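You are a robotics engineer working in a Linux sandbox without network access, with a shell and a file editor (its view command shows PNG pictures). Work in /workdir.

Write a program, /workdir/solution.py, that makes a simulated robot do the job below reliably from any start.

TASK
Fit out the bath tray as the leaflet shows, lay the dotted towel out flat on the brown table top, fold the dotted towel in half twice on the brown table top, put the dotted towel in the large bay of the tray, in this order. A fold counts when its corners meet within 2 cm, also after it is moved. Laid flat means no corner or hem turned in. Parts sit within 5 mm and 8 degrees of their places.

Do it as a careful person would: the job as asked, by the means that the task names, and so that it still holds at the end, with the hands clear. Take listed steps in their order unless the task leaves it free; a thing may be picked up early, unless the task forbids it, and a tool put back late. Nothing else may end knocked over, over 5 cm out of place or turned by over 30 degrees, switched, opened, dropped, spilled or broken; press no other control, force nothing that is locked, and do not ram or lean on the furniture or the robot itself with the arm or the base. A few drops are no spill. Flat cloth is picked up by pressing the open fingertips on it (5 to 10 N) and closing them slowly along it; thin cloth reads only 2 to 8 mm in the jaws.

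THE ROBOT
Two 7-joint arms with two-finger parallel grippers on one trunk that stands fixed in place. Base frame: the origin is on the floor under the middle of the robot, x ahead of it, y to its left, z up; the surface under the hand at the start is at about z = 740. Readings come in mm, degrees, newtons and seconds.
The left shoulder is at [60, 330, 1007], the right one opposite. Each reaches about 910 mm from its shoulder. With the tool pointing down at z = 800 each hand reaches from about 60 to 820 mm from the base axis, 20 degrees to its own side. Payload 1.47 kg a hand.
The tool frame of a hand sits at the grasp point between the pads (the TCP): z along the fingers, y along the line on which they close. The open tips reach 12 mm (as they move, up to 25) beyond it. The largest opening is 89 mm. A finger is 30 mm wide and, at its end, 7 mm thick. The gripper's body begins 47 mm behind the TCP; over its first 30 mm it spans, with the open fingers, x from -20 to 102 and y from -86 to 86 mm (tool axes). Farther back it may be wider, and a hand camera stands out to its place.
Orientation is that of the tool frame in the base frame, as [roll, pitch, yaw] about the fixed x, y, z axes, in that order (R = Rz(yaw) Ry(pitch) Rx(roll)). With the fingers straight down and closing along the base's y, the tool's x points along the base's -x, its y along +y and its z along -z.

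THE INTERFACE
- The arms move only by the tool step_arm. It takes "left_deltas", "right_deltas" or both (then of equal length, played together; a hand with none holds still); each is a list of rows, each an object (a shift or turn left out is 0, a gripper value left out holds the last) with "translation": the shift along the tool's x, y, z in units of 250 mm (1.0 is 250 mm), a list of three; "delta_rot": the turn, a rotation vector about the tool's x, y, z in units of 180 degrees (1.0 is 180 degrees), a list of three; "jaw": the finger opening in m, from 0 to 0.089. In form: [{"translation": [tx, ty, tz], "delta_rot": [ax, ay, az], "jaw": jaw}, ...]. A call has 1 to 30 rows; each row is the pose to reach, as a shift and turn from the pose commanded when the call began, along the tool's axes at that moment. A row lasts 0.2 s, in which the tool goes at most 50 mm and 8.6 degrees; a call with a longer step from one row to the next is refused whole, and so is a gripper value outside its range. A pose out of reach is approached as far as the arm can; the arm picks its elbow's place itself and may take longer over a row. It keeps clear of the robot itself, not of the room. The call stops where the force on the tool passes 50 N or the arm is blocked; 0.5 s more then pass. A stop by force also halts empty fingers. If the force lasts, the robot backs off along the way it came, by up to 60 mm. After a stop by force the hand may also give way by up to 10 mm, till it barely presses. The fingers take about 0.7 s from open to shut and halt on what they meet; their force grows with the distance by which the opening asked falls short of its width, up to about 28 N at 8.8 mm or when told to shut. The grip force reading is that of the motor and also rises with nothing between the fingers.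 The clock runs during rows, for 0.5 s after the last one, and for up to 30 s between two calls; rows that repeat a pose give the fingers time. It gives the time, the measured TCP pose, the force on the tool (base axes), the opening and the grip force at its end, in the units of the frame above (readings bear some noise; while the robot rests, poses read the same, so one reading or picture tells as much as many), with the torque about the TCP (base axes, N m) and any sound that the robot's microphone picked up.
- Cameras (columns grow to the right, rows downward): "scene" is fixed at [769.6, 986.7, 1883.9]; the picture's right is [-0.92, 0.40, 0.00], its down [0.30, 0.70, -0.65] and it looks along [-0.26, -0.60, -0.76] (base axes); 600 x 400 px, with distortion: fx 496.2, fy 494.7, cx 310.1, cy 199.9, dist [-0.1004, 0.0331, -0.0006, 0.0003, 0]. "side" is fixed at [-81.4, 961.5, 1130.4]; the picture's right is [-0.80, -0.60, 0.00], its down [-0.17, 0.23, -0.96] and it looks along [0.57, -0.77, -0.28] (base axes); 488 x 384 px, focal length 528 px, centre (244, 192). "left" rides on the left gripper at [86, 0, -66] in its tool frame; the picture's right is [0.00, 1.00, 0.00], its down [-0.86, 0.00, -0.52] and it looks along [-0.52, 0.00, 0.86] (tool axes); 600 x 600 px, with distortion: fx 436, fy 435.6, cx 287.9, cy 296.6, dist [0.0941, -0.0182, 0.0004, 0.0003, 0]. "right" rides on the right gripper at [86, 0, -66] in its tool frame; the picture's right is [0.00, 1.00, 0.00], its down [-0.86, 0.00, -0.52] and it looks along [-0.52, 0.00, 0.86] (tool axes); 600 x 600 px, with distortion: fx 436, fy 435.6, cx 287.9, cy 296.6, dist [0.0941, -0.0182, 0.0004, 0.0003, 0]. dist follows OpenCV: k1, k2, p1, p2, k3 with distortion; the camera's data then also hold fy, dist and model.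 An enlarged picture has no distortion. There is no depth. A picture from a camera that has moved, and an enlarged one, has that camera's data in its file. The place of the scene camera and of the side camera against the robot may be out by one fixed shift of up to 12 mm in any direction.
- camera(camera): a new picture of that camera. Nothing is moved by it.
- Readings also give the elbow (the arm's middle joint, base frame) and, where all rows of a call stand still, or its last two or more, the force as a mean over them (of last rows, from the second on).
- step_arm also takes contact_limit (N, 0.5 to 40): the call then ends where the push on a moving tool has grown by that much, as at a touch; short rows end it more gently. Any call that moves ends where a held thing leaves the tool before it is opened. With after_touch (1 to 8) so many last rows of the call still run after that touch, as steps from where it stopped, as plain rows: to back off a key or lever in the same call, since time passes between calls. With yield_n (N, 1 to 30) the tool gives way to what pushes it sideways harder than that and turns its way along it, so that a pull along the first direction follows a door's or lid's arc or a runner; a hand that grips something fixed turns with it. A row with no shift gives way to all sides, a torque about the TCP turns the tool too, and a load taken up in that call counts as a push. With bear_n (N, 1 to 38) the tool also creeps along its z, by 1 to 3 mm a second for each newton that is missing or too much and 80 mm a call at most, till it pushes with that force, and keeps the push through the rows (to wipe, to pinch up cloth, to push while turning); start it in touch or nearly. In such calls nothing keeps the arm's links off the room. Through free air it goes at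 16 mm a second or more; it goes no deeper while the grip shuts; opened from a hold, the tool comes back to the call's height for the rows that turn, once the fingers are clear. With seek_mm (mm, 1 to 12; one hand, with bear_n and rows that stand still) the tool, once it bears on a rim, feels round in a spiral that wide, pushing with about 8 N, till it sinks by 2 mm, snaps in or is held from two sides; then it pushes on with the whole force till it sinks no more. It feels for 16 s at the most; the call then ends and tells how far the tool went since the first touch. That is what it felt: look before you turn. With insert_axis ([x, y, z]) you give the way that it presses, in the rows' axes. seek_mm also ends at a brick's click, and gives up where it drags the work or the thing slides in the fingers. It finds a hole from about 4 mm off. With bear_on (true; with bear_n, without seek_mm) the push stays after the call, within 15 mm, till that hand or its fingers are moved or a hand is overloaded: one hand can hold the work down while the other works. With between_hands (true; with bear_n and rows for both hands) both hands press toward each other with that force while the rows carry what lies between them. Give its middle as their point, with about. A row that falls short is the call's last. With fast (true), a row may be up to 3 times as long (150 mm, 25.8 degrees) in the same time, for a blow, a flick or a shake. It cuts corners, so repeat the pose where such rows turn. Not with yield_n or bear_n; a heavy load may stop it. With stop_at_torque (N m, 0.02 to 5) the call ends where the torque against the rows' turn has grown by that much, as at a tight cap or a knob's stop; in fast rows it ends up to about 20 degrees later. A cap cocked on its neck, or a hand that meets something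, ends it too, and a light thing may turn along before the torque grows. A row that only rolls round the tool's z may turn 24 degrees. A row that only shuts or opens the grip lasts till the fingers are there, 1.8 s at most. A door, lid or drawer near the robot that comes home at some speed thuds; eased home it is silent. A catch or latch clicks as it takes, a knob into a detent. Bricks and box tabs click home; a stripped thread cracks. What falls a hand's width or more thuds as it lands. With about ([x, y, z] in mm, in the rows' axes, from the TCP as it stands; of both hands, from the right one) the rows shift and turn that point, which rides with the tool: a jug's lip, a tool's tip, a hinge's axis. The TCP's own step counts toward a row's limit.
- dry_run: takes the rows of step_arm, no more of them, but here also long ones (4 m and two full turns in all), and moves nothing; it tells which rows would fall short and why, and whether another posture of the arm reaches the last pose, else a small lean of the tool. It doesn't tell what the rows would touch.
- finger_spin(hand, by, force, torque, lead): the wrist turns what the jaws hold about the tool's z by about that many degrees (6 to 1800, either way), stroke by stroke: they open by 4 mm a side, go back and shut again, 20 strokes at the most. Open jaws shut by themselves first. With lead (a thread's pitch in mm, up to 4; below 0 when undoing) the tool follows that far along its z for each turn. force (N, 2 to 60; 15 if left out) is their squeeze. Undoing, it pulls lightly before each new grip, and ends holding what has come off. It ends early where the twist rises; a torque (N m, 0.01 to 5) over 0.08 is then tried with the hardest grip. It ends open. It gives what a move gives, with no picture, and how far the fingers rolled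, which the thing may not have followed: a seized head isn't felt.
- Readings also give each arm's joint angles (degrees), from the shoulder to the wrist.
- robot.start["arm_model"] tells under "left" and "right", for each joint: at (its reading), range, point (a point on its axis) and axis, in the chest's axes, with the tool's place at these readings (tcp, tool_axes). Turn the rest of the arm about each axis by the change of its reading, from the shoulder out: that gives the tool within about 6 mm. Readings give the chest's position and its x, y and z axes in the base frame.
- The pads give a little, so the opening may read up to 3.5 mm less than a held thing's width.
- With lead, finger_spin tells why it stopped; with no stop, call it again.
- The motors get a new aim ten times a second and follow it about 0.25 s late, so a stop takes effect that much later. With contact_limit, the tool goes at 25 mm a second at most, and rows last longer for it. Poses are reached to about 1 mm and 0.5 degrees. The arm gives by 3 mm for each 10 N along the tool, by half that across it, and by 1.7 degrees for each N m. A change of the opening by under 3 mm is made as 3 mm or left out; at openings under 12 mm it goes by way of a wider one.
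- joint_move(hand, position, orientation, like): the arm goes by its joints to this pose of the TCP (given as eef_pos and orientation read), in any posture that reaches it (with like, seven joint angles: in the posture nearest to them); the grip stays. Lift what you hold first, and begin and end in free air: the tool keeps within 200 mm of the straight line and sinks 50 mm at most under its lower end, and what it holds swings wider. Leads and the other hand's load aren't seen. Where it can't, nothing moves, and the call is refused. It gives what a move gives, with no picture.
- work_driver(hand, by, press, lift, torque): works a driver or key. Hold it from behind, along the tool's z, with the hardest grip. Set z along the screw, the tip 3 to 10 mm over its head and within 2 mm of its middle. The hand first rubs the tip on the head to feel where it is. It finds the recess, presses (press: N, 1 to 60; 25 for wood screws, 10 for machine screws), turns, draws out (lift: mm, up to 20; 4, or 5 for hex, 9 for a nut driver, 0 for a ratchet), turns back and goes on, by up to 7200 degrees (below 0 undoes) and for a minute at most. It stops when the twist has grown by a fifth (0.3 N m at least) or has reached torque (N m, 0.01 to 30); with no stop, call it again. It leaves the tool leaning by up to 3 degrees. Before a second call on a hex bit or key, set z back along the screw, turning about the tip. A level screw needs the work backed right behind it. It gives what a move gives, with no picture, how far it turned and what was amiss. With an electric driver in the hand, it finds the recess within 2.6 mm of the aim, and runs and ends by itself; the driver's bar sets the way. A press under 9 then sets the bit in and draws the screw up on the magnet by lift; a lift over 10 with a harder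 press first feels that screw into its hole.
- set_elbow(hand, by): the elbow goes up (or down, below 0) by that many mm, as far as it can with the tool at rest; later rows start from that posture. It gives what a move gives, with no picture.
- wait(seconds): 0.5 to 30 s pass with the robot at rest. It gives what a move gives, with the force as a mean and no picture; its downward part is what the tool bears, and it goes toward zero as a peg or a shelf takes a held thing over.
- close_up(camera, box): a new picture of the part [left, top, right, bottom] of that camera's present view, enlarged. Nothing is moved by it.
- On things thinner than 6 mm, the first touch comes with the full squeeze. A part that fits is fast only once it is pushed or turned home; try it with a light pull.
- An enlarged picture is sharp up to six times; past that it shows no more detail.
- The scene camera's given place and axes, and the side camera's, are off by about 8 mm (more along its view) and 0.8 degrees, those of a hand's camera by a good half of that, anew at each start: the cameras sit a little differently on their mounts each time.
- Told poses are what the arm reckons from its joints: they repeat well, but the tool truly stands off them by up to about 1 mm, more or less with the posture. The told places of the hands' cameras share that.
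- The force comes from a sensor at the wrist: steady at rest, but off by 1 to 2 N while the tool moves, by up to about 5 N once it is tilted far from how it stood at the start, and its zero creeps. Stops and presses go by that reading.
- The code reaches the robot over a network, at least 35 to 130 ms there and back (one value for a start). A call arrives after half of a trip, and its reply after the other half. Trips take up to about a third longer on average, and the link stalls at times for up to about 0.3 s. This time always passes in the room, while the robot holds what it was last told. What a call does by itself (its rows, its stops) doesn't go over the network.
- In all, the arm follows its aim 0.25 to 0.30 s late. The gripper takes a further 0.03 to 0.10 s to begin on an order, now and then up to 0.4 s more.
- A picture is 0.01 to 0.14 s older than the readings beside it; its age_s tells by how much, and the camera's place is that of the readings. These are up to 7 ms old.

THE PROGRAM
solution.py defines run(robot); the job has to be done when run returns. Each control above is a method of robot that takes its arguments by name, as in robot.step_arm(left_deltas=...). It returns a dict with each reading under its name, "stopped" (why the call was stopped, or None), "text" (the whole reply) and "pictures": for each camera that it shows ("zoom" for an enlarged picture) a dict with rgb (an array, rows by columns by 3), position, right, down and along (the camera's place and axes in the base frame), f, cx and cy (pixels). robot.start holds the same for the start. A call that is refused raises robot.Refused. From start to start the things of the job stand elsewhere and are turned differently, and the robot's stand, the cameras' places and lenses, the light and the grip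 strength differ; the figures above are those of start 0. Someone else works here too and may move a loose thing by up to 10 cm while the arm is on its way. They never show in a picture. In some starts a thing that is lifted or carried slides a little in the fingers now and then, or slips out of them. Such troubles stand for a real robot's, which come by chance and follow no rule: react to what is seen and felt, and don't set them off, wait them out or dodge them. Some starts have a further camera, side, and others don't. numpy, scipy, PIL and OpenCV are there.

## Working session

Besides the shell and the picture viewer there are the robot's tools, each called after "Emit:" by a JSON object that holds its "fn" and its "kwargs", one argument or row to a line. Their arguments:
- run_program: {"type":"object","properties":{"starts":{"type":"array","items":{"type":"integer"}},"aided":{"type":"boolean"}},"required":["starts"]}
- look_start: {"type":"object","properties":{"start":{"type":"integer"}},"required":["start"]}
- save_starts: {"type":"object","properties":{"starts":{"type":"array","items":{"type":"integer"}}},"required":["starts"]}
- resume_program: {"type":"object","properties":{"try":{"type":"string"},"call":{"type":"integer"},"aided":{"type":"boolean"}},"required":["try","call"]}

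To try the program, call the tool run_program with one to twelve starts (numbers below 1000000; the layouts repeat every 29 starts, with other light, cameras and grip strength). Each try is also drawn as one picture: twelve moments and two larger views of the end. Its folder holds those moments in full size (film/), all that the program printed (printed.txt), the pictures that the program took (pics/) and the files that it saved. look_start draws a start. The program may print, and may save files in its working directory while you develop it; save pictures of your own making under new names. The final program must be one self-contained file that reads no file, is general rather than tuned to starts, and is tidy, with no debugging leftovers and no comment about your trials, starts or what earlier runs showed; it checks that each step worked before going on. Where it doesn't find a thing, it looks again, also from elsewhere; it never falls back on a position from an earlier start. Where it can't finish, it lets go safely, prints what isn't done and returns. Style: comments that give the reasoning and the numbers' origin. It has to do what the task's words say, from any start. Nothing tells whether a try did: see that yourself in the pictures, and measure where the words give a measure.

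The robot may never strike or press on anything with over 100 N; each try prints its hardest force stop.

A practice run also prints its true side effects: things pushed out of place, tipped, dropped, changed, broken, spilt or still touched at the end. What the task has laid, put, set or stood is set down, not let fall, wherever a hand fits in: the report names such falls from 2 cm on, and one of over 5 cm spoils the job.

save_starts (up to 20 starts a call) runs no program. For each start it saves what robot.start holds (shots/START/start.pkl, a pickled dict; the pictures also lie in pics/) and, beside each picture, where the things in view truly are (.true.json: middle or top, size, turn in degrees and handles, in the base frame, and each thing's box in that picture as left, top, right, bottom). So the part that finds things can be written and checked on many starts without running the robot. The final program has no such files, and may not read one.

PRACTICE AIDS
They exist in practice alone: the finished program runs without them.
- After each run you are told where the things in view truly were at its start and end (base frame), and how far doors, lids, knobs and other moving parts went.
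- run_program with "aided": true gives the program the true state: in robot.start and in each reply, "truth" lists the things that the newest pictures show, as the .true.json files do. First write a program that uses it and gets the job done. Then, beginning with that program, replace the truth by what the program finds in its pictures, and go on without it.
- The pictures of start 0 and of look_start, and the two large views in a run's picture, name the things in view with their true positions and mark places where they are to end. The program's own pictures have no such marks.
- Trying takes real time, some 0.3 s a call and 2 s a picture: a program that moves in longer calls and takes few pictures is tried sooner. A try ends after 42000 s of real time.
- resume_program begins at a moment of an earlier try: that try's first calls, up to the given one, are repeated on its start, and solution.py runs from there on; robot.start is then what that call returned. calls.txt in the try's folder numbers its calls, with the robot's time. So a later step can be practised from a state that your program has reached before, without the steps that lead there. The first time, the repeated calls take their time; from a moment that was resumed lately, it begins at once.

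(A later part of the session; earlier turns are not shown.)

```bash
cd /workdir; ls; wc -l src/*; ls runs 2>/dev/null | tail -20
```

```text
__pycache__
exp
pics
runs
shots
solution.py
src
start0
tools
   214 src/a_rig.py
   146 src/b_models.py
   240 src/c_vision.py
    99 src/d_scene.py
   296 src/e_cell.py
   299 src/f_parts.py
   167 src/g_cloth.py
   260 src/h_towel.py
   339 src/i_fold.py
    11 src/z_run.py
  2071 total
019_start25
020_start25
021_start18
022_start18
023_start18
024_start18
025_start18
026_start18
027_start100
027_start103
027_start106
027_start109
027_start114
027_start115
027_start87
027_start89
027_start90
027_start92
027_start96
027_start97
```

```bash
cd /workdir; cat src/h_towel.py
```

```text
# ---------------------------------------------------------------------------------------------
# Handling cloth
# ---------------------------------------------------------------------------------------------

LAYER = 1.9             # the cloth's thickness, as the fingertips feel it
BITE = 60.0             # how far in from a corner the inner finger comes down
AHEAD, LEFTWARD = np.eye(2)


def fingertips(pose):
    """The middle of the shut fingers' ends (30 by 14), at the height of their lowest edge."""
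    axes = tool_axes(pose)
    return pose[:3] + axes[:, 2] * tip_length(0) - UP * (abs(axes[2, :2]) @ [15, 7])


def tip_pose(hand, point, heading, lean=(0, 0)):
    """The pose with the shut fingertips at this point, leaning if it is too far or too near."""
    pose = np.array([*point, heading, *lean], float)
    outward = unit(pose[:2] - shoulder(hand)[:2])
    for _ in range(20):
        pose[:3] += point - fingertips(pose)
        spare = spare_reach(hand, pose)
        if 14 < spare < 500:
            break
        pose[4:] += 2 * outward * np.sign(100 - spare)
    return pose


def trail(end, forward, drop, drag, thickness):
    """Points for the fingertips that lay down cloth which hangs `drop` below them.

    Its lower end lands while the hand is already moving on, so it trails and is not tucked under.
    """
    marks = ((drop + drag + 25, drop + 35), (0.8 * drop + 0.9 * drag, 0.8 * drop),
             (0.42 * drop + 0.6 * drag, 0.38 * drop), (30 + 0.2 * drag, thickness + 20),
             (0, thickness))
    return [at_height(end - back * forward, TABLE + height) for back, height in marks]


class Pinch:
    """A hand's way to take cloth: the jaws close along the tip's inward way.

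    With a `bite`, the inner finger comes down that far in from the edge and stays, while the
    outer one sweeps the edge up to it. Without, both close on the tip's place and raise a ridge.
    """

    def __init__(self, hand, tip, facing, opening, bite=None, layers=1):
        self.hand, self.tip, self.facing, self.opening, self.bite = hand, tip, facing, opening, bite
        point = at_height(tip.bite(bite - opening / 2 if bite else 0), TABLE)
        pose = in_range(hand, [*point, angle_of(tip.inward) + 90 * facing, 0, 0])
        roll = wrist_roll(hand, pose)
        heading = pose[3] + SIDE[hand] * (np.clip(roll, -158, 158) - roll)
        self.inward = toward(heading - 90 * facing)
        # At the edge of several layers it leans, so that the outer finger meets the table.
        lean = self.inward * np.degrees(LAYER * (layers - 1) / opening)
        self.pose = tip_pose(hand, point, heading, lean)
        self.strain = norm(self.pose[4:] - lean)
        self.hover = tip_pose(hand, point + 140 * UP, heading)


def corner_pinch(hand, tip, facing):
    """The outer finger comes down on the tip: swept up from outside, that would keep a kink."""
    return Pinch(hand, tip, facing, BITE - 10, BITE)


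class ClothHands:
    """Looks at the towel, takes it, carries it and lets go of it."""

    def __init__(self, cell):
        self.cell = cell
        self.centre = None      # about where the towel is
        self.outline = None     # as the last overview showed it
        self.holds = {}         # by hand: the pinch with which it has the towel

    # Looking -----------------------------------------------------------------------------------

    def find(self):
        cell = self.cell
        for lookouts in (LOOKOUTS, MORE_LOOKOUTS):
            if len(cell.heap) == 0:
                cell.note_heap([view for hand in SIDE for view in cell.scan(hand, lookouts)])
        if len(cell.heap) == 0:
            raise Trouble('the towel was not found')
        self.centre, cell.heap = np.median(cell.heap, 0)[:2], np.empty((0, 3))

    def overview(self, height, hand='left'):
        """See the whole towel from above, with a hand that holds nothing."""
        cell = self.cell
        if self.centre is None:
            self.find()
        if hand in self.holds or not self.holds and self.centre[1] < -180:
            hand = 'right'
        if OTHER[hand] not in self.holds:
            cell.park(OTHER[hand])
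        for _ in range(3):
            # Aimed short of the middle, as the fingers fill the picture's lowest third.
            point = at_height(self.centre - 0.22 * height * AHEAD, TABLE)
            view = cell.look_at(hand, point, height, 180, 10)
            cloth = Cloth(view, self.centre, 330, covers=cell.hand_parts(OTHER[hand]))
            if cloth.area < 5000:
                self.centre = None
                raise Trouble('the towel is no longer where it was')
            last, self.centre, self.outline = self.centre, cloth.box().mean(0), cloth.outline
            if self.holds or not cloth.cut.any() or norm(self.centre - last) < 15:
                break
        return cloth

    def aim(self, pinch, leeway):
        """Go over the place and look again; a corner is measured anew from there."""
        cell, hand, tip = self.cell, pinch.hand, pinch.tip
        cell.travel(hand, pinch.hover, OPEN)
        cloth = Cloth(cell.look(hand), tip.place, 110, covers=cell.hand_parts(OTHER[hand]))
        for seen in cloth.tips() if pinch.bite == BITE else ():
            shift = norm(seen.place - tip.place)
            if shift < leeway and seen.inward @ tip.inward > 0.6:
                aimed = corner_pinch(hand, seen, pinch.facing)
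                better = seen.hems is not None or tip.hems is None or shift > 10
                return aimed if better and self.can_pinch(aimed) else pinch
        shifts = cKDTree(self.outline).query(cloth.outline[~cloth.cut])[0]
        if len(shifts) == 0 or np.quantile(shifts, 0.6) > leeway / 2:
            raise Trouble('the towel has moved')
        return pinch

    # Taking and letting go ---------------------------------------------------------------------

    def is_clear(self, hand, way, opening):
        points = self.cell.obstacles()
        return (all(reachable(hand, pose) for pose in way)
                and all(clearance(pose, opening, points) > 4 for pose in way[::-1]))

    def first_clear(self, plans):
        for ways in plans:
            if all(self.is_clear(hand, way, 40) for hand, way in ways.items()):
                return ways
        raise Trouble('there is no room to lay the towel')

    def can_pinch(self, pinch):
        return (pinch.strain < 7 and pinch.pose[0] > self.cell.table_edge
                and self.is_clear(pinch.hand, [pinch.hover, pinch.pose], pinch.opening))

    def touch(self, poses):
        """Feel down toward these poses; gives them as they are at the first touch."""
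        cell, touches = self.cell, {}
        cell.move({hand: shifted(pose, 20 * UP) for hand, pose in poses.items()})
        for hand, pose in poses.items():
            cell.glide({hand: shifted(pose, -5 * UP)}, step=3.5, contact_limit=3)
            touches[hand] = lifted_to(pose, cell.place(hand)[2] + 0.3 * max(cell.force(hand)[2], 0))
        return touches

    def close_on(self, pinches):
        """Press the open fingertips down, shut them slowly and lift what they have."""
        cell, opening = self.cell, pinches[0].opening
        cell.grip(opening, *[pinch.hand for pinch in pinches])
        touches = self.touch({pinch.hand: pinch.pose for pinch in pinches})
        openings = np.r_[opening, np.linspace(opening, 0, int(opening / 6) + 2), 0, 0]
        # Arm and pads give 0.45 mm a newton, so 3.5 mm past the first touch press with 8 N. The
        # tips reach farther as they shut, which they do a row late.
        rises = tip_length(np.minimum(openings + 5, opening)) - tip_length(opening) - 3.5
        rises[1::2] += 0.4      # a row that moved the fingers alone would wait for them
        paths = {}
        for pinch in pinches:
            drifts = np.outer(opening - openings, pinch.inward) * (0.5 if pinch.bite else 0)
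            paths[pinch.hand] = [shifted(touches[pinch.hand], by) for by in at_height(drifts, rises)]
        cell.play(paths, openings)
        cell.glide({hand: shifted(path[-1], 25 * UP) for hand, path in paths.items()}, step=15)
        self.holds.update({pinch.hand: pinch for pinch in pinches if self.has_cloth(pinch.hand)})

    def has_cloth(self, hand):
        return self.cell.opening(hand) > 1.0

    def take(self, *pinches):
        """Pinch with these hands at once; one that misses looks and tries again."""
        if not all(map(self.can_pinch, pinches)):
            raise Trouble('the hands cannot take the towel where it lies')
        for leeway in (25, 50, 50):
            self.close_on([self.aim(pinch, leeway) for pinch in pinches])
            pinches = [pinch for pinch in pinches if pinch.hand not in self.holds]
            if not pinches:
                return
        raise Trouble(f'the {pinches[0].hand} hand does not get hold of the towel')

    def carry(self, ways, step=30):
        self.cell.move(ways, step=step)
        if not all(map(self.has_cloth, self.holds)):
            raise Trouble('the towel slipped out')

    def let_go(self, outwards, crease=0):
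        """Open, and lay the pinched end flat with the inner finger, as the cloth keeps a bend.

        The fingertips press as they part, which pulls the pinch's ridge out again. They don't
        if it is to stay as a crease; `crease` is then how high that is to lie.
        """
        cell, paths = self.cell, {}
        opening, lift = (30, 8) if crease else (BITE - 5, -1.5)
        openings = opening * np.r_[0, 0, 0.25, 0.5, 0.75, np.ones(11)]
        # The inner finger stays at first, and then swings round the bend so as not to drag.
        swing = [(0, lift + 0.4 * (row % 2)) for row in range(8)] + [
            (0, 18), (15, 18), (22, 10), (24, 1), (24, 0), (24, 25), (10, 65), (-5, 105)]
        swing += np.outer(openings, (0.5, 0))
        for hand, outward in outwards.items():
            pose = cell.pose(hand)
            root = at_height(fingertips(pose), TABLE + crease)
            for share in (1, 0.75, 0.5, 0):
                paths[hand] = [tip_pose(hand, root + [*share * out * outward, rise], pose[3])
                               for out, rise in swing]
                if self.is_clear(hand, paths[hand], opening):
                    break
            self.holds.pop(hand, None)
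        cell.play(paths, openings)

    # Smoothing ---------------------------------------------------------------------------------

    def point_at(self, hand, corner, marks, spin=90):
        """Bring the shut fingers over a corner; gives their poses for (depth, height) marks."""
        cell = self.cell
        points = [at_height(corner.bite(depth), TABLE + height) for depth, height in marks]
        for extra, lean in itertools.product((0, 45, -45, 90), (0, 12, 24)):
            headings = [in_range(hand, [*points[0], heading, 0, 0])[3]
                        for heading in angle_of(corner.inward) + spin + extra + np.array([0, 180])]
            for heading in sorted(headings, key=lambda heading: abs(heading - cell.pose(hand)[3])):
                way = [tip_pose(hand, point, heading, -lean * corner.inward) for point in points]
                if self.is_clear(hand, way, 4):
                    cell.travel(hand, shifted(way[0], 60 * UP), 0)
                    return way
        raise Trouble(f'the {hand} hand cannot get at a corner')

    def trace(self, ways):
        self.cell.move({hand: way[0] for hand, way in ways.items()})
        self.cell.move(ways, step=12)
        self.cell.move({hand: shifted(way[-1], 80 * UP) for hand, way in ways.items()})

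    def stroke(self, corners):
        """Lay these hands' corners over outward, from just clear of flat cloth, and pat them."""
        start = 45 + 2 * max(corner.missing for corner in corners.values())
        marks = ((start, 20), (start, 5), (30, 5.5), (18, 7), (10, 4), (10, 0), (10, 0), (10, 10))
        self.trace({hand: self.point_at(hand, corner, marks) for hand, corner in corners.items()})

    def press_out(self, corners):
        """Pinch these hands' corners and let go again, which bends down a tip that stands up."""
        pinches = []
        for hand, corner in corners.items():
            options = filter(self.can_pinch, (corner_pinch(hand, corner, way) for way in (1, -1)))
            pinches += sorted(options, key=lambda pinch: abs(wrist_roll(hand, pinch.pose)))[:1]
        if pinches:
            self.close_on([self.aim(pinch, 25) for pinch in pinches])
            self.let_go({pinch.hand: -pinch.inward for pinch in pinches})

    def tug(self, right, left, slack):
        """Press a fingertip on near each of two corners, and pull the wrinkles between them out."""
        cell, way = self.cell, unit(left.place - right.place)
        poses = {hand: self.point_at(hand, corner, [(38, 0)])[0]
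                 for hand, corner in (('right', right), ('left', left))}
        # Pressing with about 4 N, 10 mm past taut and back, so that the cloth does not snap back.
        marks = ((0, -2), (0, -2), (slack + 10, -2), (slack + 10, -2), (slack + 3, -2),
                 (slack + 3, -2), (slack + 3, 16))
        cell.move({hand: [shifted(pose, [*SIDE[hand] * way * apart / 2, rise]) for apart, rise in marks]
                   for hand, pose in self.touch(poses).items()}, step=9)
        cell.move({hand: shifted(pose, 90 * UP) for hand, pose in poses.items()})
```

```bash
cd /workdir; cat src/i_fold.py
```

```text
# ---------------------------------------------------------------------------------------------
# Spreading, folding and stowing the towel
# ---------------------------------------------------------------------------------------------

INSET = 10.0            # of a folding pinch from the hem: the hem itself is held, and hangs straight


def corner_way(hand, points, facing, share):
    """Poses that lay a corner down along a trail without twisting it.

    One hem is spanned between the hands, and the other leaves the jaws downward at first and
    backward in the end. The cloth stays smooth if the pads' lower edge halves the angle between
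    the two; `facing` tells which way the tool's x then points.
    """
    way = []
    for point, (cos, sin) in zip(points, toward([90, 100, 130, 165, 180])):
        edge = facing * unit([-share * cos, -SIDE[hand], 0.7 * sin])
        down = unit(edge * edge[2] - UP)
        pose = pose_from(point, np.array([edge, np.cross(down, edge), down]).T, way[-1][3] if way else 0)
        way.append(tip_pose(hand, point, (pose if way else in_range(hand, pose))[3], pose[4:]))
    return way


def by_hands(frame, wanted):
    """These corners of the frame, the near and then the far ones, each by the hand on its side."""
    for pair in sorted({k // 2 for k in wanted}):
        yield {('right', 'left')[k % 2]: frame[k] for k in wanted if k // 2 == pair}


class Folder(ClothHands):
    """Each step looks first, does one thing, and gives the step that is to follow.

    Pinched corners keep a kink, so the folds leave them alone: the towel is lifted by the line
    on which it is to be folded, its halves fall together, and it is laid down again.
    """

    def __init__(self, cell):
        super().__init__(cell)
        self.shunned = []       # places where pinching has led nowhere
        self.touch_ups = []     # what has been tried since the towel was last laid down
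        self.corner = self.find_room()

    def tray_side(self):
        return self.cell.things[TRAY].skin[:, 1].max()

    def find_room(self):
        """Where the flat towel's far right corner had best be, with room for the hands all round."""
        nearest = np.array([self.cell.table_edge + SHORT, self.tray_side()])
        points = self.cell.obstacles()
        points = points[points[:, 2] < TABLE + 130][::2]
        tree = cKDTree(points[:, :2])

        def room(corner):
            tips = map(Tip, corner + grid((-SHORT, 0), (0, LONG)), grid((1, -1), (1, -1)))
            pinches = list(map(corner_pinch, ('right', 'left') * 2, tips, (-1, 1, 1, -1)))
            spares = [spare_reach(pinch.hand, pinch.pose) for pinch in pinches]
            towel = corner + grid(np.linspace(-SHORT, 0, 30), np.linspace(0, LONG, 30))
            gaps = [clearance(pinch.pose, pinch.opening, points) for pinch in pinches]
            gaps += [corner[0] - nearest[0] - 5, 2 * tree.query(towel)[0].min(),
                     min(spares) - 5, 505 - max(spares)]
            return -np.exp(-np.array(gaps) / 12).sum() - sum(pinch.strain for pinch in pinches)

        return max(nearest + grid(range(10, 140, 8), range(45, 270, 20)), key=room)

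    # Spreading ---------------------------------------------------------------------------------

    def promise(self, pinch):
        return pinch.tip.score - 0.4 * sum(norm(place - pinch.tip.place) < 40 for place in self.shunned)

    def merit(self, pair):
        """How much two pinches promise: most do two true corners with a long hem between them."""
        left, right = (self.cell.pose(pinch.hand) if pinch.hand in self.holds else pinch.pose
                       for pinch in pair)
        line = (left - right)[:2]
        swing = wrap(angle_of(line) - 90)
        if norm(line) < 170 or abs(swing) > 120:
            return -np.inf
        merit = min(norm(line), 300) / 600 - abs(swing) / 900 - 0.8 * (norm(line) > LONG - 15)
        for pinch in pair:
            if pinch.hand not in self.holds:
                tip, to_other = pinch.tip, -SIDE[pinch.hand] * unit(line)
                merit += self.promise(pinch)
                if tip.hems is not None:
                    merit += (tip.hems @ to_other > 0.85) @ [0.5, -0.3]
                    merit -= 0.08 * SIDE[pinch.hand] * np.linalg.det(tip.hems)  # it stays face up
                # Turning to the hang should not wind the cloth round.
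                twist = wrap(angle_of(tip.inward) - angle_of(to_other))
                merit -= abs(pinch.pose[3] - 180 * SIDE[pinch.hand] - swing - twist) / 600
        return merit

    def choose(self, tips):
        """Pinches for the empty hands; a single one if no two hands can take it at once."""
        options = {}
        for hand in SIDE:
            pinches = (corner_pinch(hand, tip, facing) for tip in tips for facing in (1, -1))
            options[hand] = ([self.holds[hand]] if hand in self.holds
                             else list(filter(self.can_pinch, pinches)))
        best = max(itertools.product(*options.values()), key=self.merit, default=None)
        if best and self.merit(best) > -1:
            return [pinch for pinch in best if pinch.hand not in self.holds]
        singles = options['left'] + options['right']
        if self.holds or not singles:
            raise Trouble('the towel offers no place to take it by')
        return [max(singles, key=self.promise)]

    def stretch(self):
        """Hang the towel between the hands and part them till it is taut; gives the span."""
        cell = self.cell
        poses = {hand: cell.pose(hand) for hand in SIDE}
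        left, right = (fingertips(pose) for pose in poses.values())
        apart, swing = norm((left - right)[:2]), wrap(angle_of(left - right) - 90)
        span = min(apart - 10, 295)
        start, top = (left + right) / 2, at_height(self.corner + [-260, LONG / 2], TABLE + 320)
        ways = {hand: [] for hand in SIDE}
        for share, rise in ((0, 0.25), (0.25, 0.65), (0.5, 0.9), (0.75, 1), (1, 1)):
            middle = start + (top - start) * [share, share, rise]
            half = at_height(toward(90 + (1 - share) * swing), 0) * (apart + rise * (span - apart)) / 2
            for hand, pose in poses.items():
                heading = pose[3] + share * (180 * SIDE[hand] - pose[3])
                ways[hand].append(tip_pose(hand, middle + SIDE[hand] * half, heading))
        self.carry(ways, 45)
        cell.glide({hand: shifted(way[-1], [0, SIDE[hand] * (400 - span) / 2, 0])
                    for hand, way in ways.items()}, step=5, contact_limit=2.5)
        return norm(fingertips(cell.pose('left')) - fingertips(cell.pose('right')))

    def lay_plans(self, span, drop, drag, facings=None):
        """Ways from the hang down and ahead to where the far hem is to lie, the best first."""
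        shifts = ([0, 0], [-8, 10], [-16, 25], [-30, 45], [10, -10], [-45, 70])
        for shift, share in itertools.product(shifts, (1, 0.6, 0.25)):
            ways = {}
            for hand in SIDE:
                end = self.corner + shift + [-0.7 * BITE, 0.7 * BITE + span * (hand == 'left')]
                # Dragging draws the near hem out; the hands keep 260 from the robot's middle.
                points = trail(end, AHEAD, drop, min(drag, end[0] - drop - 285), 7)
                ways[hand] = (corner_way(hand, points, facings[hand], share) if facings
                              else [tip_pose(hand, point, 180 * SIDE[hand]) for point in points])
            yield ways

    def lay_by_hem(self, span):
        facings = {}
        for hand, pinch in self.holds.items():
            tip, other = pinch.tip, self.holds[OTHER[hand]].tip
            hem = other.place - tip.place if tip.hems is None else tip.hems[0]
            facings[hand] = np.sign(tool_axes(pinch.pose)[:2, 0] @ hem)
        self.carry(self.first_clear(self.lay_plans(span - 1, SHORT - 0.7 * BITE, 100, facings)), 35)
        self.let_go({hand: unit(AHEAD + SIDE[hand] * LEFTWARD) for hand in SIDE})

    def lay_by_diagonal(self, span):
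        """It comes to lie with its two other corners open; the surer hand keeps its hold."""
        self.carry(self.first_clear(self.lay_plans(span - 10, 245, 30)), 35)
        surer = max(SIDE, key=lambda hand: self.holds[hand].tip.score)
        tip = self.holds[surer].tip
        tip.place = self.cell.place(surer)[:2]
        freed = list(SIDE) if tip.hems is None else [OTHER[surer]]
        self.shunned = [self.cell.place(freed[0])[:2]]
        self.let_go({hand: SIDE[hand] * LEFTWARD for hand in freed})

    def draw_out(self, hand):
        """Lift the towel with one hand, and lay it down at its full length along the table."""
        cell = self.cell
        cell.park(OTHER[hand])
        pose, outward = cell.pose(hand), SIDE[hand] * LEFTWARD
        roll = np.clip(wrist_roll(hand, pose), -150, 150)

        def with_roll(point):
            heading = angle_of(point - shoulder(hand)) + SIDE[hand] * (180 + roll)
            return tip_pose(hand, point, heading)

        end = np.array([self.corner[0] - 190, self.tray_side() + 330]) + 235 * outward
        ways = self.first_clear({hand: list(map(with_roll, trail(end, outward, 370, drag, 7)))}
                                for drag in (20, -50, -110))
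        cell.travel(hand, with_roll(at_height(fingertips(pose), TABLE + 420)))
        self.carry(ways, 45)
        self.centre = end - 210 * outward
        self.let_go({hand: 0 * outward})

    def spread(self, corners=()):
        """Take the towel by two points and lay it down anew; the span tells which they were."""
        tips = [Tip(corner.bite(max(corner.missing - 3, 0)), corner.inward) for corner in corners]
        pinches = self.choose(tips or self.overview(520).tips())
        self.shunned += [pinch.tip.place for pinch in pinches]
        self.take(*pinches)
        self.shunned, self.centre = [], self.corner + [-SHORT / 2, LONG / 2]
        span = self.stretch() if len(self.holds) == 2 else 0
        # Between the jaws a short hem spans about 220, a long one 310 and a diagonal 400.
        if 275 < span < 365:
            self.lay_by_hem(span)
            self.touch_ups = []
            return self.smooth
        if span > 275:
            self.lay_by_diagonal(span)
        else:
            self.put_down()
        return self.spread

    def put_down(self):
        """Leave the towel to the hand that more surely has a corner, and let that lay it down."""
        keeper = max(self.holds, key=lambda hand: self.holds[hand].tip.score)
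        if self.holds.pop(OTHER[keeper], None):
            self.cell.grip(OPEN, OTHER[keeper])
        self.draw_out(keeper)

    def smooth(self):
        """See to the corners and pull out wrinkles; fold the towel once it lies flat."""
        cloth, done = self.overview(520), self.touch_ups
        frame = cloth.frame()
        turned_in = [k for k in range(4) if frame[k].missing > 7.5]
        slacks = [SHORT, SHORT, LONG, LONG] - cloth.sides()
        if slacks.max() > 50 or cloth.area < 0.88 * LONG * SHORT:
            return self.spread
        if any(done.count(k) == 2 for k in turned_in):
            # What strokes don't bring out is tucked under; taken by its near hem, it turns over.
            return self.spread(frame[:2])
        if turned_in:
            done[:] = [each for each in done if each != 'press'] + turned_in
            for corners in by_hands(frame, turned_in):
                self.stroke(corners)
        elif slacks[:2].max() > 18 or cloth.area < 0.95 * LONG * SHORT:
            return self.spread(frame[2:])
        elif 'press' not in done:
            done.append('press')
            for corners in by_hands(frame, range(4)):
                self.press_out(corners)
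        elif slacks[2:].max() > 10 and done.count('tug') < 3:
            done.append('tug')
            self.tug(*(frame[:2] if slacks[2] > slacks[3] else frame[2:]), slacks[2:].max())
        else:
            self.fold_first(cloth)
            return self.fold_second
        return self.smooth

    # Folding -----------------------------------------------------------------------------------

    def fold_first(self, cloth):
        """Lift it by the middles of its short hems, and lay it with the crease toward the robot."""
        cell = self.cell
        right, left = cloth.middle(0, 2), cloth.middle(1, 3)
        across = right.inward[::-1] * [1, -1]
        span = norm(left.place - right.place) - 2 * INSET + 4       # a little taut
        ends = [np.array([max(cell.table_edge + ahead, 300), self.tray_side() + aside])
                for aside in (255, 290, 330, 370) for ahead in (70, 45)]
        ways = self.first_clear(
            {hand: [tip_pose(hand, point, 90 * SIDE[hand])
                    for point in trail(end + SIDE[hand] * span / 2 * LEFTWARD, -AHEAD, 135, 45, 8)]
             for hand in SIDE} for end in ends)
        self.take(*[Pinch(hand, Tip(hem.bite(INSET), across), SIDE[hand], 62)
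                    for hand, hem in (('right', right), ('left', left))])
        self.carry({hand: [tip_pose(hand, at_height(cell.place(hand), TABLE + 170), way[0][3]), *way]
                    for hand, way in ways.items()})
        self.centre = np.mean([way[-1][:2] for way in ways.values()], 0) + 55 * AHEAD
        self.let_go({hand: -AHEAD for hand in SIDE}, 3 * LAYER)

    def fold_second(self):
        """Lift the strip by its middle, and lay it with the new crease toward the tray.

        A pinch takes both layers only at the first crease. The ridge that it raises runs right
        across, and is then gripped deep in its middle, so that the towel hangs level.
        """
        cell, cloth = self.cell, self.overview(440)
        if self.misfit(cloth, (SHORT / 2, LONG), (2, 3)) > self.tolerance:
            return self.spread
        crease = cloth.middle(0, 1)
        middle = crease.bite(SHORT / 4)
        end = np.array([middle[0], self.tray_side() + 130])
        points = [at_height(middle, TABLE + 225), *trail(end, -LEFTWARD, 195, 35, 12)]
        ways = self.first_clear([{'right': [tip_pose('right', point, -180) for point in points]}])
        cell.park('left')
        self.take(Pinch('right', Tip(crease.bite(14), cloth.middle(0, 2).inward), 1, 66))
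        over = shifted(cell.pose('right'), [*middle - crease.bite(14), 0])
        cell.grip(30, 'right')
        cell.move({'right': [over, lifted_to(over, TABLE + tip_length(0) + 9)]}, step=15)
        cell.grip(0, 'right')
        self.carry(ways)
        self.centre = end + 75 * LEFTWARD
        self.let_go({'right': -LEFTWARD}, 5 * LAYER)
        return self.stow

    def misfit(self, cloth, size, open_corners):
        return np.abs(cloth.sides() - np.repeat(size, 2)).max()

    def stow(self):
        """Take it by the second crease, and trail it into the bay over the tray's far wall."""
        cell, cloth = self.cell, self.overview(340)
        if self.misfit(cloth, (SHORT / 2, LONG / 2), (3,)) > self.tolerance:
            return self.spread
        cell.park('left')
        cell.view_tray()
        tray, crease = cell.things[TRAY], cloth.middle(0, 2)
        floor = tray.world(BAY_FLOOR)
        pinch = Pinch('right', crease, 1, STOW_BITE + 10, STOW_BITE, layers=4)
        way = [tip_pose('right', at_height(crease.bite(depth), TABLE + height), pinch.pose[3])
               for depth, height in ((80, 110), (130, 200), (130, 300))]
        way += [tip_pose('right', floor + tray.axes @ [ahead, 0, height], wrap(tray.yaw) - 270)
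                for ahead, height in ((150, 295), (155, 180), (90, 145), (10, 80), (-42, 35), (STOW_BITE - 110, 14))]
        ways = self.first_clear([{'right': way}])
        self.take(pinch)
        self.carry(ways)
        self.centre = floor[:2]
        self.let_go({'right': 0 * AHEAD}, 22)
        return self.inspect

    def inspect(self):
        cloth = self.overview(340, 'right')
        return None

    def recover(self):
        """Lift the empty hands clear, and lay down what still hangs."""
        cell = self.cell
        self.holds = {hand: pinch for hand, pinch in self.holds.items() if self.has_cloth(hand)}
        for hand in SIDE:
            if cell.place(hand)[2] < TABLE + 80:
                self.holds.pop(hand, None)
                cell.grip(30, hand)
                cell.glide({hand: lifted_to(cell.pose(hand), TABLE + 150)})
        if self.holds:
            self.put_down()

    def run(self, step=None):
        step, repeats = step or self.spread, 0
        self.tolerance = 45
        for _ in range(ROUNDS):
            try:
                following = step()
            except Trouble as trouble:
                print(f'Trying again: {trouble}.')
                following, repeats = step, repeats + 3
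                with contextlib.suppress(Trouble):
                    self.recover()
            if following is None:
                return
            repeats = repeats + 1 if following == step else 0
            step = following if repeats < 10 else self.spread
        raise Trouble('the towel is not done')


ROUNDS = 24
STOW_BITE = 50
```

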